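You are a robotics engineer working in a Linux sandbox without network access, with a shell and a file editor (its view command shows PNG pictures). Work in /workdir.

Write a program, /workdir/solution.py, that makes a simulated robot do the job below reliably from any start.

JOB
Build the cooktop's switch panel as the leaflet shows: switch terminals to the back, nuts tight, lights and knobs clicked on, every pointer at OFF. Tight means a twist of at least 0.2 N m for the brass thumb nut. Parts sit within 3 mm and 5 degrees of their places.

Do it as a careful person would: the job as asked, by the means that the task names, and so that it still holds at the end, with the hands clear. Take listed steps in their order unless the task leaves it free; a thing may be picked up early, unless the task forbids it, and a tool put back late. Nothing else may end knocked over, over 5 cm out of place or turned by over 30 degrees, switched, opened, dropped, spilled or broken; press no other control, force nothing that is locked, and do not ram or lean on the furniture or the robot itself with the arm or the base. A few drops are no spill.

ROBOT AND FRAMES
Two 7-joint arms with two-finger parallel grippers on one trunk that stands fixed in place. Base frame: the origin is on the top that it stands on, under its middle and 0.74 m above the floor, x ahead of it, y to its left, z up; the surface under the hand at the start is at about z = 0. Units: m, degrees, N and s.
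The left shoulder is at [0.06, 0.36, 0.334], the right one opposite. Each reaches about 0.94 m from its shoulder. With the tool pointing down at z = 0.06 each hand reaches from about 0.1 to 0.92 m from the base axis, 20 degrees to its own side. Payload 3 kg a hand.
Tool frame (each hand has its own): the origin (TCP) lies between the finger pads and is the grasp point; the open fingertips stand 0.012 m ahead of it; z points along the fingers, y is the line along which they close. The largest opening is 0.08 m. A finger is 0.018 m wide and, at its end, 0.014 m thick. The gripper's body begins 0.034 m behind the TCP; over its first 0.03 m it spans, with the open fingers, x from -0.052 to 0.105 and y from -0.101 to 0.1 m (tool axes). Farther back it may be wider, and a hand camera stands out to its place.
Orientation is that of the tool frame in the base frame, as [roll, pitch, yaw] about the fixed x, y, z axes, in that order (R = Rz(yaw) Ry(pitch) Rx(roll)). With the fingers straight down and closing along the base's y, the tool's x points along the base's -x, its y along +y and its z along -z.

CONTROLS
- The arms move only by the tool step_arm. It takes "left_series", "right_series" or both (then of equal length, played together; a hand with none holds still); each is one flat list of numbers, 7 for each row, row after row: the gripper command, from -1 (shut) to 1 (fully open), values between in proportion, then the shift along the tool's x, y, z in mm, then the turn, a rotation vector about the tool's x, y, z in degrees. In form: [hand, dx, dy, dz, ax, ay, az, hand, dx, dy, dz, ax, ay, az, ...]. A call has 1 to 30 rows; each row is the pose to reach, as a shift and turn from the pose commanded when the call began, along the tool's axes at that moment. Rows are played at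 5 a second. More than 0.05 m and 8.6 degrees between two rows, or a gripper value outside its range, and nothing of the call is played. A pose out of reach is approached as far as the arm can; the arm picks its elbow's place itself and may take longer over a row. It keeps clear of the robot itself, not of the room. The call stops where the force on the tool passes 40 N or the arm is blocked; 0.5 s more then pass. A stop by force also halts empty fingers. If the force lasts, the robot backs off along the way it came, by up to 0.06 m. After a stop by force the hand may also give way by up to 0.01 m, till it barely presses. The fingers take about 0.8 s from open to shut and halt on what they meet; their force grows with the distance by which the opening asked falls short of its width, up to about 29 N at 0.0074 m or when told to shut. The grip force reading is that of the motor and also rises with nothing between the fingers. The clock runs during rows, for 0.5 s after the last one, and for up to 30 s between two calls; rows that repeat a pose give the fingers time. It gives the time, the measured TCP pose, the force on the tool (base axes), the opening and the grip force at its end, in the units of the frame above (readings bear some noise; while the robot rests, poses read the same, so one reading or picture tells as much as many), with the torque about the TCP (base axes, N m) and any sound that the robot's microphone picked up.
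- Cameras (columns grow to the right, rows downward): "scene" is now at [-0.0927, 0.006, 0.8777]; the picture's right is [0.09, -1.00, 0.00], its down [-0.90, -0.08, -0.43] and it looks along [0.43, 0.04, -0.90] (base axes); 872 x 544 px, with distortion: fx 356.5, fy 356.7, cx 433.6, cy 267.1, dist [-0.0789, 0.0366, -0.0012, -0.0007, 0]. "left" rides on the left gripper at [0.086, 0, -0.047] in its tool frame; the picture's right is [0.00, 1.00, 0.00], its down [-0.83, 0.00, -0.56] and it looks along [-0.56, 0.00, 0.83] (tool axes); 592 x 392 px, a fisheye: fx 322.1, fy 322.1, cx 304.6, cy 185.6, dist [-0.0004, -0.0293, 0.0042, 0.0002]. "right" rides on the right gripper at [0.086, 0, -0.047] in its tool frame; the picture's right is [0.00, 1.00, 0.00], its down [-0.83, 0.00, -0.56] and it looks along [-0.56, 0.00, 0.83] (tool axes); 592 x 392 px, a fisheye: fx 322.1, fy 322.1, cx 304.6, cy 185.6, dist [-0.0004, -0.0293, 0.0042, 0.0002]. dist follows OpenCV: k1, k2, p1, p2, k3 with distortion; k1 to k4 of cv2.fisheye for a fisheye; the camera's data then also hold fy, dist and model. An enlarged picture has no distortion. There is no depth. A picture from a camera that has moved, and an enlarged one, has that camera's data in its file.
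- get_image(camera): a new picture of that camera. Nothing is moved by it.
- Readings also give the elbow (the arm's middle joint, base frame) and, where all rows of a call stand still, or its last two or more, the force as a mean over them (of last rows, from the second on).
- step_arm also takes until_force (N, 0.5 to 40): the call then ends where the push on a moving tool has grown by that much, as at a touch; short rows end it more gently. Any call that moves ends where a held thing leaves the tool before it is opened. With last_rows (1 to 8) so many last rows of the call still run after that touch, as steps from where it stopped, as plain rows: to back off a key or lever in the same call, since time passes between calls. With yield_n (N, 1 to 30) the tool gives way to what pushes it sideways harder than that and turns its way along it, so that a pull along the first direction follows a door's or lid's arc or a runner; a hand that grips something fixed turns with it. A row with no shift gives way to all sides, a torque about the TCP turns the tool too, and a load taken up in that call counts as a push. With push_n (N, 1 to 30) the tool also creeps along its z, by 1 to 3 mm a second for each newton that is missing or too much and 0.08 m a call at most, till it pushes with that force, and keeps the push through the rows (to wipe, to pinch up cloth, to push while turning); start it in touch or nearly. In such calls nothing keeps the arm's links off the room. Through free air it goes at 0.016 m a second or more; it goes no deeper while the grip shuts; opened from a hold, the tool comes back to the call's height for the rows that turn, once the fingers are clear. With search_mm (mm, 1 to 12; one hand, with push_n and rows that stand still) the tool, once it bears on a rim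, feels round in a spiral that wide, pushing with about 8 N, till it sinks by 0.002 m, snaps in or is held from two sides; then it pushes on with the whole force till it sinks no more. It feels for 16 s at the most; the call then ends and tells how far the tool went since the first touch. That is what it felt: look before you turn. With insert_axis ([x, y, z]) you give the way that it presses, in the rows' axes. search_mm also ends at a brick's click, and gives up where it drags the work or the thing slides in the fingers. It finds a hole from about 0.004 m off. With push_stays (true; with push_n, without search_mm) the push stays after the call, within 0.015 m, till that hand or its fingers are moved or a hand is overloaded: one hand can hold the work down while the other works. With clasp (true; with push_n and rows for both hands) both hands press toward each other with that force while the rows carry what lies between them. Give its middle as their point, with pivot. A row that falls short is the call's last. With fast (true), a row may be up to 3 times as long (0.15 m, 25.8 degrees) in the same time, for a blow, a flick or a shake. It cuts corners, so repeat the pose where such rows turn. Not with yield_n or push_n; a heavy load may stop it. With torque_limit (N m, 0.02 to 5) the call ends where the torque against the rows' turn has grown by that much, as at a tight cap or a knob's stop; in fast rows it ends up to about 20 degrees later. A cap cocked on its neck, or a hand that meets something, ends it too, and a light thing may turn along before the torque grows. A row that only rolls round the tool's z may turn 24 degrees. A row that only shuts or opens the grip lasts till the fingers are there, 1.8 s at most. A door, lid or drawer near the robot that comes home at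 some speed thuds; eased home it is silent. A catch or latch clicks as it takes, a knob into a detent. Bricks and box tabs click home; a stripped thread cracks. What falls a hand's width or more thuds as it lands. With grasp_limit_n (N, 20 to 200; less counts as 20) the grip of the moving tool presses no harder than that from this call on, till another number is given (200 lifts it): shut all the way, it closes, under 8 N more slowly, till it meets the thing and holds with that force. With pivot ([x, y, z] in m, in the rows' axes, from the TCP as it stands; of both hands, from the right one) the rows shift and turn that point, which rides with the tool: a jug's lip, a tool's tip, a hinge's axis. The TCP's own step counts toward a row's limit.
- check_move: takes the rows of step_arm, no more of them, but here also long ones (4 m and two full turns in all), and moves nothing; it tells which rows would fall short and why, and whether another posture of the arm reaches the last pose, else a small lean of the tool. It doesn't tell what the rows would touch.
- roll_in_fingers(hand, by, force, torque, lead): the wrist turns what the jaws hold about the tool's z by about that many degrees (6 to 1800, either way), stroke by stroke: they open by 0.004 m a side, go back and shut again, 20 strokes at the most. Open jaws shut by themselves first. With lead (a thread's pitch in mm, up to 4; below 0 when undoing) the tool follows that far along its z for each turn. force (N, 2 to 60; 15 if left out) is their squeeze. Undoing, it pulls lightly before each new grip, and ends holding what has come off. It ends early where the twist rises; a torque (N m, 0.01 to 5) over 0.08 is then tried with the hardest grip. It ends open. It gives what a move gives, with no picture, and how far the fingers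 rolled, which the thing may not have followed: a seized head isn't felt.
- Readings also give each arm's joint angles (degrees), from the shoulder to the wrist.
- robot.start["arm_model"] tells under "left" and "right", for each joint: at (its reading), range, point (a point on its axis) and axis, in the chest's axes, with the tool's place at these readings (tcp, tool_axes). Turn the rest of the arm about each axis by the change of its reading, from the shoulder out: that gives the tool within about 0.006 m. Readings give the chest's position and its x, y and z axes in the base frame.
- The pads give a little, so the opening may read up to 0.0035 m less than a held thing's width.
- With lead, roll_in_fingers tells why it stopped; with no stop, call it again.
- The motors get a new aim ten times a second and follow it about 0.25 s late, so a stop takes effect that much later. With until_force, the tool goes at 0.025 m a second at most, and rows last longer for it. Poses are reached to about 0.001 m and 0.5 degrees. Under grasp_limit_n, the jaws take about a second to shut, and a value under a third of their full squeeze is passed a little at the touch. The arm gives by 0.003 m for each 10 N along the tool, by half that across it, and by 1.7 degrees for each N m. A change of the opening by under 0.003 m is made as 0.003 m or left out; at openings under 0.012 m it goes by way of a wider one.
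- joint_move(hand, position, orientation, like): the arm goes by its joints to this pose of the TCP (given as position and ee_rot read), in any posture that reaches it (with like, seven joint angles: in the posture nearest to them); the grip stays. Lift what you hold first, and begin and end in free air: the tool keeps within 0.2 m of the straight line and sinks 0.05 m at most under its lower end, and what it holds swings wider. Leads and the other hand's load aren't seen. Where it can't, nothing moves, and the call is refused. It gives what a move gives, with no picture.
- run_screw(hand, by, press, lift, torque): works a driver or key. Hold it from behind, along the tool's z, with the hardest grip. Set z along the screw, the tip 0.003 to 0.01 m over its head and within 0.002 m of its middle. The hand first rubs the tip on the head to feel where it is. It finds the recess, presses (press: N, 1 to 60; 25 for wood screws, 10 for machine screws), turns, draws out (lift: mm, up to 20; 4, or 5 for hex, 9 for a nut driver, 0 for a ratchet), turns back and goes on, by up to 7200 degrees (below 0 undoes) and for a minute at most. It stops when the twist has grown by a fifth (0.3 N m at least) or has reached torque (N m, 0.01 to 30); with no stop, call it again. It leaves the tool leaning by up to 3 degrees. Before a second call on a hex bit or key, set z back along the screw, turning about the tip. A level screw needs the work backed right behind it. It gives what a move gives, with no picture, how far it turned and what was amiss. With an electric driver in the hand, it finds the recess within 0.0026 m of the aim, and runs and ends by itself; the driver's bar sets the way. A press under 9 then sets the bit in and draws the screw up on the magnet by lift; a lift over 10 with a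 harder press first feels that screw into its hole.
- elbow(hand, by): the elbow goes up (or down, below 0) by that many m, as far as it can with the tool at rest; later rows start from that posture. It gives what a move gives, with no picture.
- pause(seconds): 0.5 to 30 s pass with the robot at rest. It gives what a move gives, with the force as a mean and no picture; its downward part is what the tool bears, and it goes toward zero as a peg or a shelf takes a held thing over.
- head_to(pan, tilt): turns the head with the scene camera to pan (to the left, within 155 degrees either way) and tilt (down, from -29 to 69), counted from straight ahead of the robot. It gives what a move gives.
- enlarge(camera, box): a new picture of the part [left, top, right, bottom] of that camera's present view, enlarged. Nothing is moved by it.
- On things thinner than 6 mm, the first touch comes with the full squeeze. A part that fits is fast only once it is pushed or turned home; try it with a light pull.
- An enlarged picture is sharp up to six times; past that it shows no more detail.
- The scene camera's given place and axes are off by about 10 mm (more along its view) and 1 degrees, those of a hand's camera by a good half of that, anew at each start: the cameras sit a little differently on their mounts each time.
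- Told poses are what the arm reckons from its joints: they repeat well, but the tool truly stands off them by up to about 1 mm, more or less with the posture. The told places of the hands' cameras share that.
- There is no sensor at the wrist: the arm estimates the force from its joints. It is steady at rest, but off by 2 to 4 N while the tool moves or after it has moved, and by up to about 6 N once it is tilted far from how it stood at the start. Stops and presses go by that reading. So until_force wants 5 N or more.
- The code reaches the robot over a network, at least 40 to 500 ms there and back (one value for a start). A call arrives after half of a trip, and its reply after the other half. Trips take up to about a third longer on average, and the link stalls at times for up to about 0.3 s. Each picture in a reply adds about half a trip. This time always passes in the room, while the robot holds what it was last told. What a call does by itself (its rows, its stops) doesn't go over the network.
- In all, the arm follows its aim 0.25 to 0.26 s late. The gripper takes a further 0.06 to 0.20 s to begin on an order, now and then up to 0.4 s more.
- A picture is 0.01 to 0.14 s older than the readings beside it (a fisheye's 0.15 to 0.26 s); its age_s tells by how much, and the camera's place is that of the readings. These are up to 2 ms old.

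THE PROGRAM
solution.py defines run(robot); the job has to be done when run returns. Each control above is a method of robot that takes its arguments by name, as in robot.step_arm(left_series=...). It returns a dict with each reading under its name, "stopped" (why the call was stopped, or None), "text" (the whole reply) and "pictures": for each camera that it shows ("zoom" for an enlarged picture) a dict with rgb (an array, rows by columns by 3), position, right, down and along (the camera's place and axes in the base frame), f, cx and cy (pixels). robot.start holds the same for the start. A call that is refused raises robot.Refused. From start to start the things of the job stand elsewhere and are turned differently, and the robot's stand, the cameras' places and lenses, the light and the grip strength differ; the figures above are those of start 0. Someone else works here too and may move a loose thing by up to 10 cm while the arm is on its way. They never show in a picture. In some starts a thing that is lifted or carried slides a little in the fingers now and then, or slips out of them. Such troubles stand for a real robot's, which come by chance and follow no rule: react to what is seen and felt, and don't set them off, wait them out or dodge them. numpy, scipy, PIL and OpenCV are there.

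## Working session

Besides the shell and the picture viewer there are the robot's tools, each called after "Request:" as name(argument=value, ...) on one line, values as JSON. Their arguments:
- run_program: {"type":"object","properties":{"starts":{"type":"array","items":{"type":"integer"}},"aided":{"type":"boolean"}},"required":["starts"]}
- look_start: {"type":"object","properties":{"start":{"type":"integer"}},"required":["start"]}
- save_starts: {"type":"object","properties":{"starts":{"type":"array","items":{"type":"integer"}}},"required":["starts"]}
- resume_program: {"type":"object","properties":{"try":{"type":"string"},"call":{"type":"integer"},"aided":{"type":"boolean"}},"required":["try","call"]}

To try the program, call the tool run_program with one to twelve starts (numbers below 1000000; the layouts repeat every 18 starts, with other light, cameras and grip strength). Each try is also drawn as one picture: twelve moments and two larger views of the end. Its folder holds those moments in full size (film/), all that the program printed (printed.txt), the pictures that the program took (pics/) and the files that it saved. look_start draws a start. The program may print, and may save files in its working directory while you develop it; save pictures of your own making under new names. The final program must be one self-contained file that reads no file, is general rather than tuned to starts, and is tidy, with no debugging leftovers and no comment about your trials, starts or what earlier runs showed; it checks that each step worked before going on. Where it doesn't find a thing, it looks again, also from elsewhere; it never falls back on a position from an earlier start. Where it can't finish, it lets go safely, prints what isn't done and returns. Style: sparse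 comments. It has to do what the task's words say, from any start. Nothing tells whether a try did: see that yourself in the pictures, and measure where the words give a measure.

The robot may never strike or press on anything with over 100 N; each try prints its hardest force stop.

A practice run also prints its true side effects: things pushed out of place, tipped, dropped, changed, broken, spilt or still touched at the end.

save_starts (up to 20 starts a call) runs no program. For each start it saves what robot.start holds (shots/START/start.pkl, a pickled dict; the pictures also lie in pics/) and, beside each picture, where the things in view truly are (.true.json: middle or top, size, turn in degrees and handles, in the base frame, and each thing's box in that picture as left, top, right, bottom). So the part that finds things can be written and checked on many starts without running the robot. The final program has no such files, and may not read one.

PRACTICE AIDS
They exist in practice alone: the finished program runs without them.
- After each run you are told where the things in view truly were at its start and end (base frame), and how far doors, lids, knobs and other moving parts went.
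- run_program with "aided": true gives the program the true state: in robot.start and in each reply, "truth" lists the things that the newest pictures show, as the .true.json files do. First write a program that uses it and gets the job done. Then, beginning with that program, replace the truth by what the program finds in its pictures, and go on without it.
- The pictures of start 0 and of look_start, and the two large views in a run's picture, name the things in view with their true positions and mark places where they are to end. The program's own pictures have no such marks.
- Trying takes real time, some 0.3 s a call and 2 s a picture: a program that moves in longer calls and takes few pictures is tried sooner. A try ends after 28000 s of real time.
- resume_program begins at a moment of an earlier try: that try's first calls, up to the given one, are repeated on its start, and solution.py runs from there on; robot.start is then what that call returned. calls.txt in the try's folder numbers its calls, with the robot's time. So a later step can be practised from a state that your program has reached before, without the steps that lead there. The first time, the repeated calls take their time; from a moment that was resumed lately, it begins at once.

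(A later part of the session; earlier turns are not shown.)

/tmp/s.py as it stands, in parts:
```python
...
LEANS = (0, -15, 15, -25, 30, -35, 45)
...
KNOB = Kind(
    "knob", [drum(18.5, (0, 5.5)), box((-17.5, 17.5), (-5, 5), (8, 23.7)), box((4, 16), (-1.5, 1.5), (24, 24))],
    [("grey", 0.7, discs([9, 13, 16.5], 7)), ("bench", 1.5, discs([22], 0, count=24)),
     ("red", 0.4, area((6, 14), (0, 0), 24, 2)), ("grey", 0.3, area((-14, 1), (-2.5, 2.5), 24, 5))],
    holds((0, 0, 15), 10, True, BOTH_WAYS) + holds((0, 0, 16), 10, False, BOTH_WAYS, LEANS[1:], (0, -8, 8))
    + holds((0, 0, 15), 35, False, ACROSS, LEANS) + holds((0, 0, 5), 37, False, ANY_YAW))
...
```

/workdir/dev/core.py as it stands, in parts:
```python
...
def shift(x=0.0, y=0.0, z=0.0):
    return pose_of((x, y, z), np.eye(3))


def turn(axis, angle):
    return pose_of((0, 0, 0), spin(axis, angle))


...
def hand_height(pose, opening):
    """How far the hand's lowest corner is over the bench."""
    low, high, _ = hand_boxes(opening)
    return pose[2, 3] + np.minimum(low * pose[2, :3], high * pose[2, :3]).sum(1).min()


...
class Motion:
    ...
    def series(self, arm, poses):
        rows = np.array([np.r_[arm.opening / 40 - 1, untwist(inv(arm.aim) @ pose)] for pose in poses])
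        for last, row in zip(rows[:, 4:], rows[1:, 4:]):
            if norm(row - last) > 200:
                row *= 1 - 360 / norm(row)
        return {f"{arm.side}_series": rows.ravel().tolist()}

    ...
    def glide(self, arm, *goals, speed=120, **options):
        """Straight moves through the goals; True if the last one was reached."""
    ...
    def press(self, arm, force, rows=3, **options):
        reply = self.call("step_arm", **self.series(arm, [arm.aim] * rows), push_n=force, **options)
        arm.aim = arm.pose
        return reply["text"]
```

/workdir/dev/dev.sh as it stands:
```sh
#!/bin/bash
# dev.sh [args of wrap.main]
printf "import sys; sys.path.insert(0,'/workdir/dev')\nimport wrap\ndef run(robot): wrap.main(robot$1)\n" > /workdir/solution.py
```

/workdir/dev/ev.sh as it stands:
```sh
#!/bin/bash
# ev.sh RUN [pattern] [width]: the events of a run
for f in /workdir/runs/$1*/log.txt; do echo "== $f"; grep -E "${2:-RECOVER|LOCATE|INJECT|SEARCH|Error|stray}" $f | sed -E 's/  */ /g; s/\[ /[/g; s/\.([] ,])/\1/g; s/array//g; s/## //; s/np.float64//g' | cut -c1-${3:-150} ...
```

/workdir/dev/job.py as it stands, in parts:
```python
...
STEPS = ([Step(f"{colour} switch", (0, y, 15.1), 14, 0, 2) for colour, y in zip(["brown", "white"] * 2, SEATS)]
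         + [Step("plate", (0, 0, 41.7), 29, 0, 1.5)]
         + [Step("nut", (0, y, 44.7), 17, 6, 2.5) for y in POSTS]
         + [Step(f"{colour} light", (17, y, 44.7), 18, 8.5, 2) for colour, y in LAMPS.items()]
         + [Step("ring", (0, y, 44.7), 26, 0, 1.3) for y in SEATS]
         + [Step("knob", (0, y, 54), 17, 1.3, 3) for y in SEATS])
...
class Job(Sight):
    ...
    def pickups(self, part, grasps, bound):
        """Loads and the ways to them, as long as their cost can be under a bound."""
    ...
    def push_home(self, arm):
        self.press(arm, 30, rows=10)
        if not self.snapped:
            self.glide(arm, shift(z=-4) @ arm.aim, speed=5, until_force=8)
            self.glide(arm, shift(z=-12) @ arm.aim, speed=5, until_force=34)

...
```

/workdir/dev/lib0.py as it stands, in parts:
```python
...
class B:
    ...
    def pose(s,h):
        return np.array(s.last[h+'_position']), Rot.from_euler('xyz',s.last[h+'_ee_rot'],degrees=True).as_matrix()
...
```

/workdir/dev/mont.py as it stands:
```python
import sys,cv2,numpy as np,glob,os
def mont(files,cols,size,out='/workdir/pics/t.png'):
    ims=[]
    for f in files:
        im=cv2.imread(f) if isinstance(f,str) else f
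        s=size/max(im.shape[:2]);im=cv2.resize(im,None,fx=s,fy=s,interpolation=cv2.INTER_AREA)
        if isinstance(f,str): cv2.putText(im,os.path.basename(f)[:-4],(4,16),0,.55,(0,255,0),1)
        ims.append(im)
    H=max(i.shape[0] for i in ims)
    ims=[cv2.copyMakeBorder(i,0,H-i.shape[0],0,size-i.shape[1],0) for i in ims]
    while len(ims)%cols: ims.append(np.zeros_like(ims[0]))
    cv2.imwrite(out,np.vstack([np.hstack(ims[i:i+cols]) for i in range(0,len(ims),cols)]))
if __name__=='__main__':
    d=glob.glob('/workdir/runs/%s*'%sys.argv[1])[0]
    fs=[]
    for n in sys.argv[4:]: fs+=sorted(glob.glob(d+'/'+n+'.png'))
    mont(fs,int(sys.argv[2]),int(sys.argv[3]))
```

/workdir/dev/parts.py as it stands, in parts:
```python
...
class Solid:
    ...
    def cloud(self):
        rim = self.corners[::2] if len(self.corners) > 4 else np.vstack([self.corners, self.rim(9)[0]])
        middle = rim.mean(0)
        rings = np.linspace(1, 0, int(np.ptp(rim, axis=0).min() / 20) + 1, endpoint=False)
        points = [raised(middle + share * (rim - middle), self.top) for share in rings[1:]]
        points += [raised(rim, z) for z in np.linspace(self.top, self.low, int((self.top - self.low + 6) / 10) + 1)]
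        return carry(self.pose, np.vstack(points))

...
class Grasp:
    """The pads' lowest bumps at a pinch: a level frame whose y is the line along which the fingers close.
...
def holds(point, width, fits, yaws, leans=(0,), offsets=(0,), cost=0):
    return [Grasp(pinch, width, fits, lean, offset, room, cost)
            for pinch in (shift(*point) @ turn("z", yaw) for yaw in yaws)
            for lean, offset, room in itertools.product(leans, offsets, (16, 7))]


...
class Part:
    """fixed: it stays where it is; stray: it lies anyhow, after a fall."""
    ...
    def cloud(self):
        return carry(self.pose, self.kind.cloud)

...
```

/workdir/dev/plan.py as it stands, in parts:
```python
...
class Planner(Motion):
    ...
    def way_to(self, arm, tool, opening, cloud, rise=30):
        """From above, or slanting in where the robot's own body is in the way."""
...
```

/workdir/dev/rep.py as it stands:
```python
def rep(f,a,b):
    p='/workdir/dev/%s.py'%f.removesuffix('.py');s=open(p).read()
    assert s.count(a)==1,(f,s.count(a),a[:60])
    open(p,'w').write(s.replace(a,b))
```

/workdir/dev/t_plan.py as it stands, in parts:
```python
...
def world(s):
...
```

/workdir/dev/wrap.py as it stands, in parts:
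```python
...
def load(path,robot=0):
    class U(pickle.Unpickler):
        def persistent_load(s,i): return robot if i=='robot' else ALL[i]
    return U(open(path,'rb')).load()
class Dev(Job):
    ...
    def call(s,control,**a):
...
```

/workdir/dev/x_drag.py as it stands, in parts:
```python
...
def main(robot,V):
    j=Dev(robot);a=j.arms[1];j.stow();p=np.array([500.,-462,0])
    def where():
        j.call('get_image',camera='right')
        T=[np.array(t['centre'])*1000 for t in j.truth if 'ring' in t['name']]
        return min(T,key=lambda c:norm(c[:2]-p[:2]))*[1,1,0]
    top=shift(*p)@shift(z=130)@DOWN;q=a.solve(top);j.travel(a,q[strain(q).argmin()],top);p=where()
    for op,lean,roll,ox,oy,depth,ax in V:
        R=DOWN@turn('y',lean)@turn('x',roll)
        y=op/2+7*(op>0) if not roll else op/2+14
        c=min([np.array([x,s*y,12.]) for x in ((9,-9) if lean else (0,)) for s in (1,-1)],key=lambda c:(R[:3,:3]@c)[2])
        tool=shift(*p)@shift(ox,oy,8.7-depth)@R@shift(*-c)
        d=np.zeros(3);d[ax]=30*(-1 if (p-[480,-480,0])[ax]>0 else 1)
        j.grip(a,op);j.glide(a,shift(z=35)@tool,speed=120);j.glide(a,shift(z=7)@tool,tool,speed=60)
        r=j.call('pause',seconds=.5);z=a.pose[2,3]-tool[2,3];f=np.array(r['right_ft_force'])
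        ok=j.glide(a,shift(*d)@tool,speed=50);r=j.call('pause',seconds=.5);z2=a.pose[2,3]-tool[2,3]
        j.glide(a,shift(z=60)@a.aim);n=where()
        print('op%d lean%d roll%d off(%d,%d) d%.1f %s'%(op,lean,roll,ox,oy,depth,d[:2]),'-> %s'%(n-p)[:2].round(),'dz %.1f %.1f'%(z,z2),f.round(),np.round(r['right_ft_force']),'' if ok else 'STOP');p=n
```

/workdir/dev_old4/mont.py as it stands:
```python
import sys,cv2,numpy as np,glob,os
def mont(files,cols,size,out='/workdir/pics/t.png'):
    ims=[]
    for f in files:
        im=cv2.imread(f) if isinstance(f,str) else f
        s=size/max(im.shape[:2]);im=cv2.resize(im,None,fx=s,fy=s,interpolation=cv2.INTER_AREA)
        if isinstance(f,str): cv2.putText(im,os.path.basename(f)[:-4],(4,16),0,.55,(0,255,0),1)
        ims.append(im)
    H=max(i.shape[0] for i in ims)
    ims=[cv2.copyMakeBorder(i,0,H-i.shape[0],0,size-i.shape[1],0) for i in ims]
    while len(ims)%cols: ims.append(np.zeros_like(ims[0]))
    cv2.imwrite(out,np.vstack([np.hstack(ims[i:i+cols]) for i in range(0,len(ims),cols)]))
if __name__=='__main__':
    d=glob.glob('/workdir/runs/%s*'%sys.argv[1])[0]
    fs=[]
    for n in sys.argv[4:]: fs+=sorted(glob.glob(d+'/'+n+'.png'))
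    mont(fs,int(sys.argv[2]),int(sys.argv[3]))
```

```bash
cd /workdir; sed -i 's/np.array(\[500.,-462,0\])/np.array([500.,-462,0]);p0=p/; s/j.travel(a,q\[strain(q).argmin()\],top);p=where()/j.travel(a,q[strain(q).argmin()],top);p=where()/' dev/x_drag.py; cat > /workdir/solution.py <<'EOF'
import sys; sys.path.insert(0,'/workdir/dev')
import x_drag
V=[(op,lean,0,10,0,2,ax) for lean in (-35,-25,36,41,45) for op in (0,80) for ax in (0,1)]
V+=[(80,lean,roll,ox,0,2.5,ax) for lean,roll,ox in ((50,10,0),(50,20,0),(55,20,0),(50,20,10),(45,8,10)) for ax in (0,0,1)]
def run(robot): x_drag.main(robot,V)
EOF
cat > /tmp/m3.py <<'EOF'
import sys;sys.path.insert(0,'/workdir/dev')
from t_plan import *
def G(mode):
    out=[]
    if mode=='hole':
        for yaw,lean,roll in itertools.product(FINE_YAW,(-35,-25,15,30,45,55),(-25,-12,12,25)):
            R=DOWN@turn('y',lean)@turn('x',roll);c=min([np.array([x,y,12.]) for x in (9,-9) for y in (54,-54)],key=lambda c:(R[:3,:3]@c)[2])
            g=Grasp(np.eye(4),80,True,lean,0,0,abs(roll));g.pose=turn('z',yaw)@shift(z=6.2)@R@shift(*-c);g.tag=(yaw,lean,roll);out.append(g)
    else:
        for yaw,lean,off,side in itertools.product(FINE_YAW,[l for l in (0,-15,15,-25,25,-35,35,45) if l<=mode],(0,-10,10),(0,47,-47,57,-57)):
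            g=Grasp(turn('z',yaw)@shift(0,side,11.3),80*bool(side),True,lean,off,0,abs(side));g.tag=(yaw,lean,off,side);out.append(g)
    return out
def cell(a):
    s,built,r,th=a;j=world(s);j.parts=[j.panel]+[Part(st.kind,j.panel.pose@st.seat,fixed=True) for st in STEPS[:built]]
    p=Part(RING,shift(60,-360)@turn('z',th)@shift(r));j.parts.append(p)
    return '/'.join('%3d'%len(list(j.pickups(p,G(m),lambda:1e9))) for m in (35,45,'hole'))
pool=mp.Pool(2)
for b in (0,11):
    for r in (106,113,120,128): print(b,r,*pool.map(cell,[(8,b,r,t) for t in (-60,-20,0,20,60)],1),sep=' | ',flush=True)
EOF
time python /tmp/m3.py
```

```text
0 | 106 |   2/ 14/  0 |   1/  7/  0 |   4/ 10/  0 |   2/ 12/  0 |   4/ 28/  0
0 | 113 |  10/ 34/ 22 |   7/ 17/  9 |  17/ 20/  4 |  17/ 37/ 22 |  28/ 76/ 42
0 | 120 |  22/ 62/ 30 |  14/ 28/  9 |  31/ 38/ 11 |  33/ 59/ 20 |  62/142/ 63
0 | 128 |  48/109/ 46 |  24/ 43/ 12 |  56/ 65/ 21 |  65/105/ 30 | 141/263/ 95
11 | 106 |   2/ 14/  0 |   1/  3/  0 |   0/  0/  0 |   2/  6/  0 |   2/ 20/  0
11 | 113 |  10/ 34/ 21 |   3/  5/  0 |   0/  0/  0 |   7/  9/  0 |  24/ 62/ 36
11 | 120 |  22/ 60/ 29 |   7/ 14/  1 |   0/  0/  0 |   9/ 19/  2 |  53/113/ 57
11 | 128 |  48/106/ 44 |  10/ 16/  1 |   0/  0/  0 |  16/ 24/  2 | 120/210/ 87
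real	2m14.048s
user	2m45.340s
sys	0m1.075s
```

Request:
run_program(starts=[13], aided=true)

```text
start 13: the program ran to its end; ended at 399 s after 260 calls; force stops 2, the hardest at 59 N; side effects: none; picture: runs/046_start13/film.png
truly, at the start (base frame, m): brown burner switch middle [0.177, 0.105, 0.026], turned -18.0 degrees; white burner switch middle [0.291, 0.144, 0.026], turned 163.0 degrees; brown burner switch middle [0.401, 0.076, 0.026], turned -178.0 degrees; white burner switch middle [0.391, 0.152, 0.026], turned -75.0 degrees; dial plate middle [0.418, -0.14, 0.018], turned -93.0 degrees; dial ring middle [0.178, -0.376, 0.005], turned -135.0 degrees; dial ring middle [0.516, -0.183, 0.005], turned 85.0 degrees; dial ring middle [0.5, -0.462, 0.005], turned -162.0 degrees; dial ring middle [0.287, -0.421, 0.005], turned -85.0 degrees; brass thumb nut middle [0.3, -0.529, 0.008], turned -134.0 degrees; red pilot light middle [0.517, 0.086, 0.006], turned 46.0 degrees; orange pilot light middle [0.523, 0.017, 0.007], turned 136.0 degrees; burner knob middle [0.534, -0.355, 0.012], turned -107.0 degrees; burner knob middle [0.395, -0.473, 0.012], turned -128.0 degrees; burner knob middle [0.425, -0.362, 0.012], turned 178.0 degrees; burner knob middle [0.58, -0.524, 0.012], turned 84.0 degrees
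truly, at the end (base frame, m): brown burner switch middle [0.177, 0.105, 0.026], turned -18.0 degrees; white burner switch middle [0.291, 0.144, 0.026], turned 163.0 degrees; brown burner switch middle [0.401, 0.076, 0.026], turned -178.0 degrees; white burner switch middle [0.391, 0.152, 0.026], turned -75.0 degrees; dial plate middle [0.418, -0.14, 0.018], turned -93.0 degrees; dial ring middle [0.178, -0.376, 0.005], turned -135.0 degrees; dial ring middle [0.516, -0.183, 0.005], turned 85.0 degrees; dial ring middle [0.498, -0.473, 0.005], turned -161.0 degrees; dial ring middle [0.287, -0.421, 0.005], turned -85.0 degrees; brass thumb nut middle [0.146, -0.603, 0.008], turned 117.0 degrees; brass thumb nut middle [0.3, -0.529, 0.008], turned -134.0 degrees; red pilot light middle [0.517, 0.086, 0.007], turned 45.0 degrees; orange pilot light middle [0.523, 0.017, 0.007], turned 136.0 degrees; burner knob middle [0.534, -0.355, 0.012], turned -107.0 degrees; burner knob middle [0.363, -0.514, 0.012], turned -130.0 degrees; burner knob middle [0.425, -0.362, 0.012], turned 178.0 degrees
 0. 29.] dz 2.6 2.5 [-1.  2.  6.] [-0. -2.  7.] STOP
op80 lean36 roll0 off(10,0) d2.0 [30.  0.] -> [30.  0.] dz 1.6 1.6 [-6.  2. 13.] [-6.  1. 14.] 
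op80 lean36 roll0 off(10,0) d2.0 [  0. -30.] -> [ -1. -28.] dz 1.7 1.5 [-0.  4. 10.] [ 0.  5. 12.] 
op0 lean41 roll0 off(10,0) d2.0 [-30.   0.] -> [-28.  -1.] dz 2.2 2.3 [-4.  3. 17.] [ 4.  2. 14.] STOP
op0 lean41 roll0 off(10,0) d2.0 [ 0. 30.] -> [ 0. 28.] dz 2.3 2.5 [-3.  3.  7.] [-2. -3. 10.] STOP
op80 lean41 roll0 off(10,0) d2.0 [30.  0.] -> [30.  0.] dz 2.1 1.9 [-1.  1.  6.] [-3.  1.  8.] 
op80 lean41 roll0 off(10,0) d2.0 [  0. -30.] -> [  1. -29.] dz 2.1 2.0 [-2.  2.  8.] [ 1.  3. 10.] 
op0 lean45 roll0 off(10,0) d2.0 [-30.   0.] -> [-26.   1.] dz 2.7 2.5 [-2.  0.  4.] [0. 2. 5.] STOP
op0 lean45 roll0 off(10,0) d2.0 [ 0. 30.] -> [ 1. 28.] dz 2.5 2.4 [-5.  4. 15.] [-1. -4. 13.] STOP
op80 lean45 roll0 off(10,0) d2.0 [30.  0.] -> [29.  0.] dz 2.2 2.4 [-3.  2.  7.] [-5.  2.  9.] 
op80 lean45 roll0 off(10,0) d2.0 [  0. -30.] -> [  0. -29.] dz 2.3 2.2 [-1.  0.  5.] [-1.  4.  4.] 
op80 lean50 roll10 off(0,0) d2.5 [-30.   0.] -> [-29.  -1.] dz 1.8 1.7 [-1.  1.  4.] [3. 2. 5.] 
op80 lean50 roll10 off(0,0) d2.5 [30.  0.] -> [29.  1.] dz 1.8 1.8 [-2.  0.  6.] [-3.  4.  3.] 
op80 lean50 roll10 off(0,0) d2.5 [ 0. 30.] -> [-1. 27.] dz 1.7 1.6 [-0.  1.  6.] [-1.  2.  4.] 
op80 lean50 roll20 off(0,0) d2.5 [-30.   0.] -> [0. 0.] dz 17.6 0.3 [-1.  2.  0.] [-0.  1. -1.] 
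op80 lean50 roll20 off(0,0) d2.5 [-30.   0.] -> [-7.  0.] dz 7.8 0.5 [ 0.  2. -2.] [ 1.  0. -1.] 
op80 lean50 roll20 off(0,0) d2.5 [  0. -30.] -> [ -1. -28.] dz 1.0 1.6 [-1.  2.  3.] [-0.  4.  3.] 
op80 lean55 roll20 off(0,0) d2.5 [-30.   0.] -> [-28.   0.] dz 1.7 1.4 [-2.  3.  6.] [1. 2. 2.] 
op80 lean55 roll20 off(0,0) d2.5 [30.  0.] -> [28. -1.] dz 1.3 1.5 [-1.  2.  4.] [-3.  3.  4.] 
op80 lean55 roll20 off(0,0) d2.5 [ 0. 30.] -> [ 1. 26.] dz 1.3 0.6 [-2.  1.  6.] [-2. -1.  3.] 
op80 lean50 roll20 off(10,0) d2.5 [-30.   0.] -> [-28.  -1.] dz 2.0 2.4 [-3.  1.  9.] [1. 3. 7.] 
op80 lean50 roll20 off(10,0) d2.5 [30.  0.] -> [29.  0.] dz 1.9 2.3 [-4.  1.  9.] [-3.  1.  5.] 
op80 lean50 roll20 off(10,0) d2.5 [  0. -30.] -> [  0. -28.] dz 2.2 2.1 [-2.  2.  7.] [-2.  5.  6.] 
op80 lean45 roll8 off(10,0) d2.5 [-30.   0.] -> [-27.   0.] dz 2.3 2.5 [-3.  1.  9.] [3. 2. 6.] 
op80 lean45 roll8 off(10,0) d2.5 [30.  0.] -> [29.  0.] dz 1.8 2.1 [-2.  3.  8.] [-2.  3.  6.] 
op80 lean45 roll8 off(10,0) d2.5 [ 0. 30.] -> [ 0. 27.] dz 2.0 2.5 [-4.  1.  8.] [-1. -3.  5.]
```

```bash
cd /workdir; head -10 runs/046_start13/printed.txt; grep -n "limit at" runs/046_start13/log.txt | cut -c1-160
```

```text
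op0 lean-35 roll0 off(10,0) d2.0 [-30.   0.] -> [-2.  0.] dz 8.4 8.2 [ 0.  4. 25.] [-1.  0.  1.] STOP
op0 lean-35 roll0 off(10,0) d2.0 [  0. -30.] -> [0. 0.] dz 3.4 4.1 [ 1.  1. 14.] [-2.  9. 23.] STOP
op80 lean-35 roll0 off(10,0) d2.0 [-30.   0.] -> [0. 0.] dz 8.0 7.7 [ 0.  4. 24.] [ 1.  0. -0.] STOP
op80 lean-35 roll0 off(10,0) d2.0 [  0. -30.] -> [  1. -29.] dz 2.4 2.5 [-4.  1.  9.] [-5.  2.  9.] 
op0 lean-25 roll0 off(10,0) d2.0 [-30.   0.] -> [-26.   0.] dz 2.7 2.7 [-3.  0.  7.] [-0.  2.  8.] 
op0 lean-25 roll0 off(10,0) d2.0 [ 0. 30.] -> [-1. 27.] dz 2.7 2.7 [-2.  1.  7.] [-0. -3.  7.] 
op80 lean-25 roll0 off(10,0) d2.0 [30.  0.] -> [23.  0.] dz 2.2 2.4 [-1.  1.  7.] [-3.  2.  3.] 
op80 lean-25 roll0 off(10,0) d2.0 [  0. -30.] -> [  1. -29.] dz 2.2 2.2 [-1.  2.  5.] [-2.  2.  3.] 
op0 lean36 roll0 off(10,0) d2.0 [-30.   0.] -> [-29.  -1.] dz 2.6 2.5 [-0.  3.  4.] [1. 2. 6.] 
op0 lean36 roll0 off(10,0) d2.0 [ 0. 30.] -> [ 0. 29.] dz 2.6 2.5 [-1.  2.  6.] [-0. -2.  7.] STOP
10:[10 24s] step_arm r  [ 506.8 -462.5   26.4] gap 0.0 F [-3.2  0.  -0.2] Tz 0.01 stopped in row 2 (right hand): the force on the tool passed its limit at 59 N 
25:[25 46s] step_arm r  [ 494.4 -512.6   29.1] gap 79.9 F [0.6 0.6 0. ] Tz -0.02 stopped in row 4 (right hand): the force on the tool passed its limit at 47 N (
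```

```bash
cd /workdir/dev; python - <<'EOF'
from rep import rep
rep('parts','height - 2.7 + abs','height - 2 + abs')
rep('parts','''itertools.product(FINE_YAW, LEANS + STEEP, offsets, asides)]''','''itertools.product(FINE_YAW, (*LEANS[:-1], 42), offsets, asides)]''')
rep('parts','''one finger of the open hand, press on a flat top."""''','''one finger of the open hand, press their rubber on a flat top."""''')
EOF
time python t_plan.py 5 13 14 8;  ./dev.sh ""
```

```text
13 y-165 DRAW[ 178. -376.] r181->[ 207. -380.] EARLY:ring[ 207. -380.]r100,[-0.5   0.5  -0.71] (20s) swL63 swL23 swL63 swL35 plL23 nuR109 (no nut) li*R10 liR85 riR26 riR36 riL66 riR182 knR26 knR28 knR73 knR92 42s
5 y-14 EARLY:orange light[412. 182.]l30,[ 0.  0. -1.] (5s) swR65 swR60 swR103 swR78 plR23 nuR97 (no nut) liR95 liL129 riR61 riR23 ri*R135(9s) DRAW[ 88. -38.] r151->[ 108. -102.] ri*L41(29s) knL29 knL42 knR67 kn*R10 57s
14 y-180 DRAW[ 181. -342.] l162->[ 206. -338.] EARLY:ring[ 206. -338.]l98,[-0.19 -0.18 -0.97] (18s) swL63 swL20 swL36 swL75 plL23 nuR61 nuR141 liR83 liR90 riR24 riL66 riR178 ri*R61(10s) knR19 knR34 knR89 (no knob) 40s
8 y-265 DRAW[ 178. -319.] l151->[ 200. -311.] EARLY:ring[ 200. -311.]l94,[-0.24 -0.11 -0.97] (17s) swL64 swL26 swL27 swL48 plL27 nuR60 nuR82 li*R9 li*R9 riR34 riL62 riR128 (no ring) knR38 knR82 kn*R8 kn*R38 41s
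real	1m38.557s
user	2m55.319s
sys	0m1.047s
```

Request:
run_program(starts=[5,13], aided=true)

```text
start 5: the program ran to its end; ended at 1064 s after 435 calls; force stops 0; side effects: none; picture: runs/047_start5/film.png
truly, at the start (base frame, m): brown burner switch middle [0.126, 0.205, 0.026], turned -101.0 degrees; white burner switch middle [0.243, 0.309, 0.026], turned -81.0 degrees; brown burner switch middle [0.31, 0.234, 0.026], turned -147.0 degrees; white burner switch middle [0.347, 0.357, 0.026], turned 31.0 degrees; dial plate middle [0.393, -0.013, 0.018], turned -86.0 degrees; dial ring middle [0.088, -0.038, 0.005], turned -76.0 degrees; dial ring middle [0.486, -0.376, 0.005], turned -114.0 degrees; dial ring middle [0.439, -0.45, 0.005], turned -150.0 degrees; dial ring middle [0.003, -0.225, 0.005], turned -137.0 degrees; brass thumb nut middle [0.272, -0.366, 0.008], turned 66.0 degrees; red pilot light middle [0.462, 0.358, 0.006], turned -95.0 degrees; orange pilot light middle [0.409, 0.188, 0.007], turned -62.0 degrees; burner knob middle [0.356, -0.236, 0.012], turned 3.0 degrees; burner knob middle [0.374, -0.32, 0.012], turned -146.0 degrees; burner knob middle [0.517, -0.29, 0.012], turned -96.0 degrees; burner knob middle [0.596, -0.271, 0.012], turned 29.0 degrees
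truly, at the end (base frame, m): brown burner switch middle [0.258, -0.048, 0.041], turned -90.0 degrees; white burner switch middle [0.257, -0.114, 0.041], turned -90.0 degrees; brown burner switch middle [0.258, 0.084, 0.041], turned -90.0 degrees; white burner switch middle [0.258, 0.018, 0.041], turned -90.0 degrees; dial plate middle [0.253, -0.015, 0.043], turned -90.0 degrees; dial ring middle [0.088, -0.038, 0.005], turned -76.0 degrees; dial ring middle [0.253, 0.084, 0.049], turned -85.0 degrees; dial ring middle [0.254, 0.019, 0.049], turned -91.0 degrees; dial ring middle [0.007, -0.219, 0.005], turned -135.0 degrees; brass thumb nut middle [0.253, 0.137, 0.052], turned -79.0 degrees; brass thumb nut middle [0.253, -0.167, 0.052], turned -86.0 degrees; red pilot light middle [0.27, 0.051, 0.043], turned -35.0 degrees; orange pilot light middle [0.269, -0.081, 0.043], turned -90.0 degrees; burner knob middle [0.356, -0.236, 0.012], turned 3.0 degrees; burner knob middle [0.374, -0.32, 0.012], turned -146.0 degrees; burner knob middle [0.517, -0.29, 0.012], turned -96.0 degrees
Trying again: the red light lies otherwise than thought.
Trying again: the orange light lies otherwise than thought.
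Trying again: there is no room to put the ring down.
Trying again: there is no room to put the ring down.
Trying again: there is no room to put the ring down.
Trying again: there is no room to put the ring down.
Trying again: there is no room to put the ring down.
Trying again: there is no room to put the ring down.
Trying again: there is no room to put the ring down.
FAILED 11 LookupError('too many troubles')
done at 1063.3 []

start 13: the program ran to its end; ended at 1549 s after 629 calls; force stops 2, the hardest at 73 N; side effects: none; picture: runs/047_start13/film.png
truly, at the start (base frame, m): brown burner switch middle [0.177, 0.105, 0.026], turned -18.0 degrees; white burner switch middle [0.291, 0.144, 0.026], turned 163.0 degrees; brown burner switch middle [0.401, 0.076, 0.026], turned -178.0 degrees; white burner switch middle [0.391, 0.152, 0.026], turned -75.0 degrees; dial plate middle [0.418, -0.14, 0.018], turned -93.0 degrees; dial ring middle [0.178, -0.376, 0.005], turned -135.0 degrees; dial ring middle [0.516, -0.183, 0.005], turned 85.0 degrees; dial ring middle [0.5, -0.462, 0.005], turned -162.0 degrees; dial ring middle [0.287, -0.421, 0.005], turned -85.0 degrees; brass thumb nut middle [0.3, -0.529, 0.008], turned -134.0 degrees; red pilot light middle [0.517, 0.086, 0.006], turned 46.0 degrees; orange pilot light middle [0.523, 0.017, 0.007], turned 136.0 degrees; burner knob middle [0.534, -0.355, 0.012], turned -107.0 degrees; burner knob middle [0.395, -0.473, 0.012], turned -128.0 degrees; burner knob middle [0.425, -0.362, 0.012], turned 178.0 degrees; burner knob middle [0.58, -0.524, 0.012], turned 84.0 degrees
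truly, at the end (base frame, m): brown burner switch middle [0.308, -0.197, 0.041], turned -90.0 degrees; white burner switch middle [0.308, -0.263, 0.041], turned -90.0 degrees; brown burner switch middle [0.308, -0.065, 0.041], turned -90.0 degrees; white burner switch middle [0.308, -0.131, 0.041], turned -90.0 degrees; dial plate middle [0.303, -0.165, 0.043], turned -90.0 degrees; dial ring middle [0.303, -0.066, 0.049], turned -31.0 degrees; dial ring middle [0.303, -0.132, 0.049], turned 55.0 degrees; dial ring middle [0.303, -0.198, 0.049], turned -103.0 degrees; dial ring middle [0.303, -0.264, 0.049], turned -84.0 degrees; brass thumb nut middle [0.303, -0.317, 0.052], turned 107.0 degrees; brass thumb nut middle [0.303, -0.013, 0.052], turned 77.0 degrees; red pilot light middle [0.32, -0.099, 0.043], turned -53.0 degrees; orange pilot light middle [0.321, -0.231, 0.043], turned 42.0 degrees; burner knob middle [0.303, -0.065, 0.066], turned -90.0 degrees; burner knob middle [0.303, -0.131, 0.066], turned -90.0 degrees; burner knob middle [0.304, -0.263, 0.066], turned -90.0 degrees
Trying again: a part slipped out of the fingers.
Trying again: the red light lies otherwise than thought.
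Trying again: the orange light lies otherwise than thought.
Trying again: the ring is not where it was.
done at 1549.1 []
```

```bash
cd /workdir; awk '/CHECKPOINT 11 /{f=1} f' runs/047_start5/log.txt | sed -E 's/  */ /g' | cut -c1-200 | head -24; echo; grep -B6 -A3 "limit at" runs/047_start13/log.txt | sed -E 's/  */ /g' | cut -c1-220; dev/ev.sh 047_start13 "RECOVER|LOCATE|SEARCH|DROP|DRAW|CHECKPOINT"
```

```text
[413 1028s] ## CHECKPOINT 11 call 413 17:13:41
[413 1028s] ## PICK ring right [ 4.34 -225.29] cost 132 ('staging', array([ 450.6 , -476.78]), 'tilt 0')
[414 1039s] joint_move r [260.6 -79. 174.2] gap 80.0 F [-2. 0.3 1.1] Tz 0.21 J[ 12. -12. 41. 153. 16. 56. 8.]
[415 1041s] joint_move r [ 127.8 -229.5 126.5] gap 80.0 F [-1.8 0.5 1.1] Tz 0.28 J[ 18. -21. 62. 170. 11. 68. -8.]
[416 1042s] joint_move r [ 103.6 -236.1 138.7] gap 80.0 F [-2.5 -1.1 0.2] Tz 0.25 J[ 21. -33. 74. 170. 20. 76. -16.]
[417 1044s] joint_move r [ 23.2 -215.5 95.3] gap 80.0 F [-1.2 -0.5 0.6] Tz 0.22 J[ 22. -26. 82. 170. 40. 69. -12.]
[417 1044s] REFUSED joint_move was refused: it found no way there; nothing moved [ 7.36 -220.05 103. ] [ 26. -24. 73. 172. 46. 72. -8.] [array([199. , 876.1, 517.8]), array([ 23.2, -215.5, 95.3])]
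[418 1045s] joint_move r [ 16.2 -217.9 99.3] gap 80.0 F [ 0.1 -0.8 0.8] Tz 0.08 J[ 25. -24. 76. 171. 42. 69. -9.]
[418 1045s] REFUSED joint_move was refused: it found no way there; nothing moved [ 7.36 -220.05 103. ] [ 26. -24. 73. 172. 46. 72. -8.] [array([199. , 876. , 517.8]), array([ 16.2, -217.9, 99.3])]
[419 1047s] joint_move r [ 12. -218.6 100.6] gap 80.0 F [-0.3 -1.4 1.1] Tz 0.1 J[ 25. -24. 76. 172. 44. 71. -9.]
[419 1047s] REFUSED joint_move was refused: it found no way there; nothing moved [ 7.36 -220.05 103. ] [ 26. -24. 73. 172. 46. 72. -8.] [array([199. , 876. , 517.8]), array([ 12. , -218.6, 100.6])]
[420 1048s] joint_move r [ 10.5 -218.4 101.8] gap 80.0 F [-0.4 -0.7 1. ] Tz 0.21 J[ 24. -26. 76. 172. 46. 72. -10.]
[420 1048s] REFUSED joint_move was refused: it found no way there; nothing moved [ 7.36 -220.05 103. ] [ 26. -24. 73. 172. 46. 72. -8.] [array([199. , 876.1, 517.8]), array([ 10.5, -218.4, 101.8])]
[421 1050s] step_arm r [ 8.4 -219.1 103. ] gap 80.0 F [-0.8 -1.1 1.3] Tz 0.24 
[423 1050s] enlarge {'camera': 'right', 'box': [128, 93, 489, 392]}
[423 1050s] ## NOTE | ring [ 3. -224. 0.] 0 sc0.88 true-est [ 0.5 -0.6 0.8] yaw -47.0
[425 1053s] step_arm r [ 8.3 -219. 102.9] gap 58.0 F [-0.6 -1.2 1.4] Tz 0.23 
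[426 1054s] step_arm r [ 6.8 -218. 45.8] gap 58.0 F [-1.1 0.3 1.1] Tz 0.26 
[427 1057s] step_arm r {'until_force': 10} [ 6.4 -218.2 15.6] gap 58.0 F [-2.4 0. 1.2] Tz 0.5 
[428 1058s] step_arm r [ 6.2 -218.5 15.4] gap 39.5 F [-2.4 0.1 1.5] Tz 0.5 
[429 1060s] step_arm r [ 7. -218.6 28. ] gap 39.5 F [-1.9 -0.7 0. ] Tz 0.35 
[429 1060s] ## RECOVER there is no room to put the ring down
[430 1062s] step_arm r [ 6.2 -218.2 102.7] gap 39.5 F [-1.1 -0.7 0.6] Tz 0.21 
[430 1062s] ## RECOVER there is no room to put the ring down

[595 1485s] step_arm r [ 365.1 -202.7 79.7] gap 9.7 F [-1.7 3.5 -0.8] Tz 0.01 
[596 1486s] step_arm r [ 302.7 -198.1 101.2] gap 9.7 F [-0.7 3.6 -0.5] Tz 0.1 
[597 1486s] enlarge {'camera': 'right', 'box': [93, 156, 523, 392]}
[597 1486s] ## LOAD knob 0.80 [-1.1 -0. -0.2 -0. ] 0.80 [-1.1 -0. -0.2 -0. ] 0.79 [-1.2 -0. 0. -0.6] true-est [ 0.6 67.1 -23.6] yaw 0.0
[598 1488s] step_arm r [ 304.1 -198.1 94.6] gap 9.7 F [-0.7 1.9 -0.9] Tz -0.01 
[599 1491s] step_arm r {'until_force': 6} [ 304.2 -197.6 78.7] gap 9.7 F [-1. 3.2 0.1] Tz 0.1 stopped in row 8 (right hand): TOUCH 
[600 1493s] step_arm r {'push_n': 30} [ 305.7 -197.4 74.7] gap 9.5 F [-1.8 1.3 4.2] Tz 0.06 stopped in row 3 (right hand): the force on the tool passed its limit at 73 N (the readings are from after the heard: snap 
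[601 1496s] step_arm r [ 306.2 -196.8 75.9] gap 18.5 F [0.1 2.9 0.7] Tz 0.05 heard: pop 
[602 1497s] step_arm r [ 301.7 -198.1 117.6] gap 18.5 F [-1.7 2.9 -0.3] Tz 0.07 
[603 1499s] step_arm r [ 301.9 -198. 117.5] gap 79.8 F [-1.7 2.9 -0.3] Tz 0.07 
--
[616 1518s] ## LINE [[425, -361, 36], [405, -324, 55], [378, -292, 70], [344, -269, 102], [302, -264, 102], [302, -264, 102]]
[617 1524s] step_arm r [ 302.6 -264.5 101.1] gap 9.7 F [-1.4 3.1 -0.4] Tz 0.06 
[618 1524s] enlarge {'camera': 'right', 'box': [91, 155, 524, 392]}
[618 1524s] ## LOAD knob 0.74 [ 0.3 -1.3 -0.5 0. ] 0.74 [ 0.3 -1.3 -0.5 0. ] 0.81 [ 0.5 -1.3 -0.9 1.3] true-est [0.1 0.5 0.6] yaw 0.1
[619 1526s] step_arm r [ 301.7 -263.8 94.6] gap 9.7 F [-1. 2.7 -0.7] Tz 0.03 
[620 1529s] step_arm r {'until_force': 6} [ 302.9 -263.8 78.7] gap 9.7 F [-2.2 3. 0.4] Tz 0.06 stopped in row 8 (right hand): TOUCH 
[621 1531s] step_arm r {'push_n': 30} [ 303.6 -263.7 74.6] gap 9.5 F [-3.3 1.9 2.8] Tz 0.11 stopped in row 5 (right hand): the force on the tool passed its limit at 46 N (the readings are from after the heard: snap 
[622 1533s] step_arm r [ 303.7 -263.7 74.6] gap 18.6 F [-2.4 1.7 -0.1] Tz 0.12 
[623 1534s] step_arm r [ 301.7 -263.5 116.8] gap 18.5 F [-1.5 4.3 -2.8] Tz 0.08 
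[624 1536s] step_arm r [ 302.1 -263.5 116.9] gap 79.9 F [-1.9 4.7 -2.8] Tz 0.07 
== /workdir/runs/047_start13/log.txt
[55 122s] DRAW ring [177.84 -375.35]
[64 146s] DRAWN True [206.86 -379.45]
[87 196s] CHECKPOINT 0 call 87 16:57:31
[109 234s] CHECKPOINT 1 call 109 16:58:12
[129 268s] CHECKPOINT 2 call 129 16:58:49
[141 285s] DROP a part slipped out of the fingers None None [([198.1, 876.4, 518 ]), ([208.9, -13.7, 48.4])]
[141 285s] RECOVER a part slipped out of the fingers
[143 292s] SEARCH brown switch [210.78 -11.5 23.5 ]
[144 293s] CHECKPOINT 2 call 144 16:59:13
[153 316s] LOCATE brown switch [214 -8 20] 3 0.87 (([202, 15, 0]), 'tilt 1') 19s []
[173 370s] CHECKPOINT 3 call 173 17:00:40
[194 407s] CHECKPOINT 4 call 194 17:01:18
[214 440s] CHECKPOINT 5 call 214 17:01:59
[258 675s] CHECKPOINT 6 call 258 17:06:45
[297 897s] CHECKPOINT 7 call 297 17:10:45
[297 897s] SEARCH red light False
[298 898s] CHECKPOINT 7 call 298 17:10:46
[335 976s] RECOVER the red light lies otherwise than thought
[371 1045s] CHECKPOINT 8 call 371 17:13:05
[393 1090s] RECOVER the orange light lies otherwise than thought
[431 1164s] CHECKPOINT 9 call 431 17:15:10
[435 1170s] RECOVER the ring is not where it was
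[435 1170s] SEARCH ring [143.31 -155.82 0 ]
[436 1174s] CHECKPOINT 9 call 436 17:15:19
[453 1216s] LOCATE ring [143 -156 2] 3 0.89 (([140, -159, -0]), 'tilt 3') 5s []
[474 1264s] CHECKPOINT 10 call 474 17:16:51
[494 1297s] CHECKPOINT 11 call 494 17:17:25
[518 1347s] CHECKPOINT 12 call 518 17:18:14
[538 1380s] CHECKPOINT 13 call 538 17:18:47
[560 1421s] CHECKPOINT 14 call 560 17:19:49
[582 1462s] CHECKPOINT 15 call 582 17:20:40
[605 1501s] CHECKPOINT 16 call 605 17:21:34
[626 1539s] CHECKPOINT 17 call 626 17:22:14
[626 1539s] RECOVER None
```

```bash
cd /workdir; grep -h "limit at" runs/03[4-9]*/log.txt runs/04[1-47]*/log.txt | sed -E 's/  */ /g; s/stopped in row//; s/\((right|left) hand\): the force on the tool passed its//; s/\(the readings.*heard/heard/; s/\(the rea.*//' | cut -c1-190; echo; grep -h "push_n': 30" runs/03[4-9]*/log.txt runs/04[1-47]*/log.txt | sed -E 's/  */ /g' | awk '{print}' | sed -E 's/.*step_arm//; s/stopped in row//; s/\((right|left) hand\): the force on the tool passed its//; s/\(the readings.*heard/heard/' | cut -c1-130 | tail -32; grep -h "pop" runs/0*/log.txt | cut -c1-150; awk '/^\[603 /{f=1} f' runs/047_start13/log.txt | head -4 | cut -c1-200
```

```text
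[510 1103s] step_arm r {'push_n': 30} [305.1 2.5 74.6] gap 9.6 F [-1.6 0.6 1.5] Tz 0.03  6  limit at 42 N heard: snap 
[431 1190s] step_arm r {'push_n': 30} [ 320.7 -197.5 68. ] gap 0.0 F [ 1.3 -1.2 -1. ] Tz -0.06  2  limit at 42 N heard: snap 
[216 368s] step_arm r {'until_force': 6} [303.7 -12.5 69.9] gap 24.1 F [-0.6 -1.6 -0.7] Tz 0.07  5  limit at 51 N 
[485 1150s] step_arm r {'push_n': 8, 'search_mm': 4, 'insert_axis': [0.003490651415223732, -0.0017453177327606496, 0.9999923845803573]} [ 302. -232.4 56.7] gap 41.1 F [ 0.5 -0.2 0.7] Tz -0.0
[485 1150s] TEXT ["right joints allow a turn about the tool's z of: [260.0, -80.0]", 'the right tool went since the first touch: [-0.0017, -0.0005, -0.0006]', 'stops so far: 1, the hardest a
[87 217s] step_arm r [ 182. -422.5 23.5] gap 0.0 F [-0.3 2.7 -0.2] Tz 0.17  6  limit at 40 N 
[600 1493s] step_arm r {'push_n': 30} [ 305.7 -197.4 74.7] gap 9.5 F [-1.8 1.3 4.2] Tz 0.06  3  limit at 73 N heard: snap 
[621 1531s] step_arm r {'push_n': 30} [ 303.6 -263.7 74.6] gap 9.5 F [-3.3 1.9 2.8] Tz 0.11  5  limit at 46 N heard: snap 

 r {'push_n': 30} [319.9 101.9 67.1] gap 0.0 F [ -6.5 -11.1 30.2] Tz -0.08 heard: snap 
 r {'push_n': 30} [319.5 101.9 67.3] gap 0.0 F [ -6.7 -11.7 30.1] Tz 0.06 heard: snap 
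 l {'push_n': 30} [320.1 -31.4 67.1] gap 0.0 F [-6.6 8.8 28.8] Tz 0.18 heard: snap 
 r {'push_n': 30} [303.4 134.9 74.8] gap 9.6 F [ -3.5 -11.1 29.6] Tz 0.09 heard: snap 
 r {'push_n': 30} [303. 69. 74.3] gap 9.6 F [ -3.2 -10. 29.3] Tz 0.08 heard: snap 
 r {'push_n': 30} [305.1 2.5 74.6] gap 9.6 F [-1.6 0.6 1.5] Tz 0.03  6  limit at 42 N heard: snap 
 r {'push_n': 30} [303.3 -63.3 74.8] gap 9.6 F [-7.8 -7.6 30. ] Tz 0.0 heard: snap 
 r {'push_n': 30} [ 320.7 -197.5 68. ] gap 0.0 F [ 1.3 -1.2 -1. ] Tz -0.06  2  limit at 42 N heard: snap 
 l {'push_n': 30} [ 319.9 -332.5 67.2] gap 0.0 F [-6.9 12.5 29.6] Tz 0.08 heard: snap 
 r {'push_n': 30} [321.3 -97.9 67.3] gap 0.0 F [-6.6 -4.6 29.4] Tz 0.12 heard: snap 
 l {'push_n': 30} [ 319.6 -232.1 67.2] gap 0.0 F [-5.2 13.3 29.8] Tz -0.07 heard: snap 
 l {'push_n': 30} [ 319.6 -200.2 67.3] gap 0.0 F [-9.2 13.2 31.3] Tz 0.0 heard: snap 
 l {'push_n': 30} [ 319.4 -332.5 67.4] gap 0.0 F [-8.1 13.8 30.1] Tz 0.29 heard: snap 
 l {'push_n': 30} [320.3 -98.5 67.1] gap 0.0 F [-6. 12. 30.1] Tz 0.03 heard: snap 
 l {'push_n': 30} [ 320.8 -230.7 66.9] gap 0.0 F [-6.6 13.2 30.2] Tz 0.12 heard: snap 
 r {'push_n': 30} [303.4 -65.3 74.6] gap 9.7 F [-5.9 -2.4 30.2] Tz 0.08 heard: snap 
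 r {'push_n': 30} [ 303.6 -131.5 74.7] gap 9.7 F [-5.1 -1.8 28.4] Tz 0.11 heard: snap 
 r {'push_n': 30} [ 305.7 -197.4 74.7] gap 9.5 F [-1.8 1.3 4.2] Tz 0.06  3  limit at 73 N heard: snap 
 r {'push_n': 30} [ 303.6 -263.7 74.6] gap 9.5 F [-3.3 1.9 2.8] Tz 0.11  5  limit at 46 N heard: snap 
 l {'push_n': 30} [270.5 50.8 67.2] gap 0.0 F [-4.5 9.2 30.4] Tz 0.1 heard: snap 
 l {'push_n': 30} [270.7 -81.4 67.2] gap 0.0 F [-4.6 10.8 28.2] Tz 0.17 heard: snap 
[601 1496s] step_arm r  [ 306.2 -196.8   75.9] gap 18.5 F [0.1 2.9 0.7] Tz 0.05  heard: pop 
[603 1499s] step_arm r  [ 301.9 -198.   117.5] gap 79.8 F [-1.7  2.9 -0.3] Tz 0.07  
[604 1499s] enlarge {'camera': 'right', 'box': [171, 116, 443, 327]}
[604 1499s] ## SEATED knob 0.68 [-0.05  0.19  0.    0.    0.    0.31] true-est [ 0.6 66.7  0.2] yaw 0.0
[605 1501s] pause {'seconds': 0.5}
```

```bash
cd /workdir/dev; python - <<'EOF'
from rep import rep
rep('core','''        self.snapped |= "snap" in reply["text"].partition("heard:")[2]
''','''        heard = reply["text"].partition("heard:")[2]
        self.snapped = (self.snapped or "snap" in heard) and "pop" not in heard
''')
rep('core','''    def press(self, arm, force, rows=3, **options):
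        reply = self.call("step_arm", **self.series(arm, [arm.aim] * rows), push_n=force, **options)
        arm.aim = arm.pose
        return reply["text"]
''','''    def feel_round(self, arm):
        """Searches for a hole under what the hand holds."""
        self.call("step_arm", **self.series(arm, [arm.aim] * 3), push_n=8, search_mm=4,
                  insert_axis=(-arm.aim[2, :3]).tolist())
        arm.aim = arm.pose
''')
rep('job','''self.press(arm, 8, search_mm=4, insert_axis=(-arm.aim[2, :3]).tolist())''','self.feel_round(arm)')
rep('job','''    def push_home(self, arm):
        self.press(arm, 30, rows=10)
        if not self.snapped:
            self.glide(arm, shift(z=-4) @ arm.aim, speed=5, until_force=8)
            self.glide(arm, shift(z=-12) @ arm.aim, speed=5, until_force=34)

''','')
rep('job','''        if step.kind is KNOB:
            self.push_home(arm)
''','')
rep('job','''        self.glide(way.arm, way.poses[1])
        self.glide(way.arm, way.poses[2], speed=15, until_force=5)
        self.push_home(way.arm)
''','''        self.glide(way.arm, way.poses[1], shift(z=5) @ way.poses[2], speed=60)
        for force in (18, 28, 34):
            if not self.snapped:
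                self.glide(way.arm, shift(z=-18) @ way.poses[2], speed=6, until_force=force)
''')
rep('job','''        with load:
            return self.way_to(load.arm, pose @ inv(load.held), load.grasp.width + 7, self.cloud(load.part))
''','''        tool, opening = pose @ inv(load.held), load.grasp.width + 7
        with load:
            return self.way_to(load.arm, shift(z=max(0.8 - hand_height(tool, opening), 0)) @ tool, opening,
                               self.cloud(load.part))
''')
EOF
cd ..; awk '/CHECKPOINT 9 call 431/{f=1} f' runs/047_start13/log.txt | head -8 | sed -E 's/  */ /g' | cut -c1-200; ls runs/047_start13/pics | grep png | awk -F_ '$1>470 && $1<510' | tr '\n' ' '; grep -c . runs/047_start13/calls.txt; grep -n -E "enlarge|get_image" runs/047_start13/calls.txt | awk '{n++; if ($1 ~ /435$/) print n}'
```

```text
[431 1164s] ## CHECKPOINT 9 call 431 17:15:10
[431 1164s] ## PICK ring left [ 143.31 -155.82] cost 10 
[432 1168s] joint_move l [ 316. -220.3 197.7] gap 79.9 F [0.4 2.6 1. ] Tz 0.05 J[ 75. 22. -8. 110. -5. 45. -112.]
[433 1170s] joint_move l [ 143.2 -156.1 102.6] gap 79.9 F [1.8 0.5 1.9] Tz -0.02 J[ 77. 19. 4. 133. -2. 28. -68.]
[435 1170s] enlarge {'camera': 'left', 'box': [128, 0, 509, 299]}
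[435 1170s] ## NOTE
[435 1170s] ## RECOVER the ring is not where it was
[435 1170s] ## SEARCH ring [ 143.31 -155.82 0. ]
481_zoom.png 486_zoom.png 489_zoom.png 497_zoom.png 505_zoom.png 508_zoom.png 629
81
```

```bash
cd /workdir; for f in runs/047_start13/pics/*_zoom.json; do python - "$f" <<'EOF'
import sys,json
d=json.load(open(sys.argv[1]));p=d['position']
if abs(p[2]-.15)<.01 and abs(p[0]-.143)<.09 and abs(p[1]+.156)<.09: print(sys.argv[1],p)
EOF
done
```

```text
runs/047_start13/pics/486_zoom.json [0.2182, -0.113, 0.1497]
runs/047_start13/pics/508_zoom.json [0.1841, -0.0833, 0.1507]
runs/047_start13/pics/614_zoom.json [0.2146, -0.0664, 0.154]
runs/047_start13/pics/629_zoom.json [0.2159, -0.1317, 0.1482]
runs/047_start13/pics/636_zoom.json [0.2146, -0.1317, 0.156]
```

```bash
cd /workdir; python dev/mont.py 047_start13 2 500 pics/486_zoom pics/508_zoom
```

```text
(no output)
```

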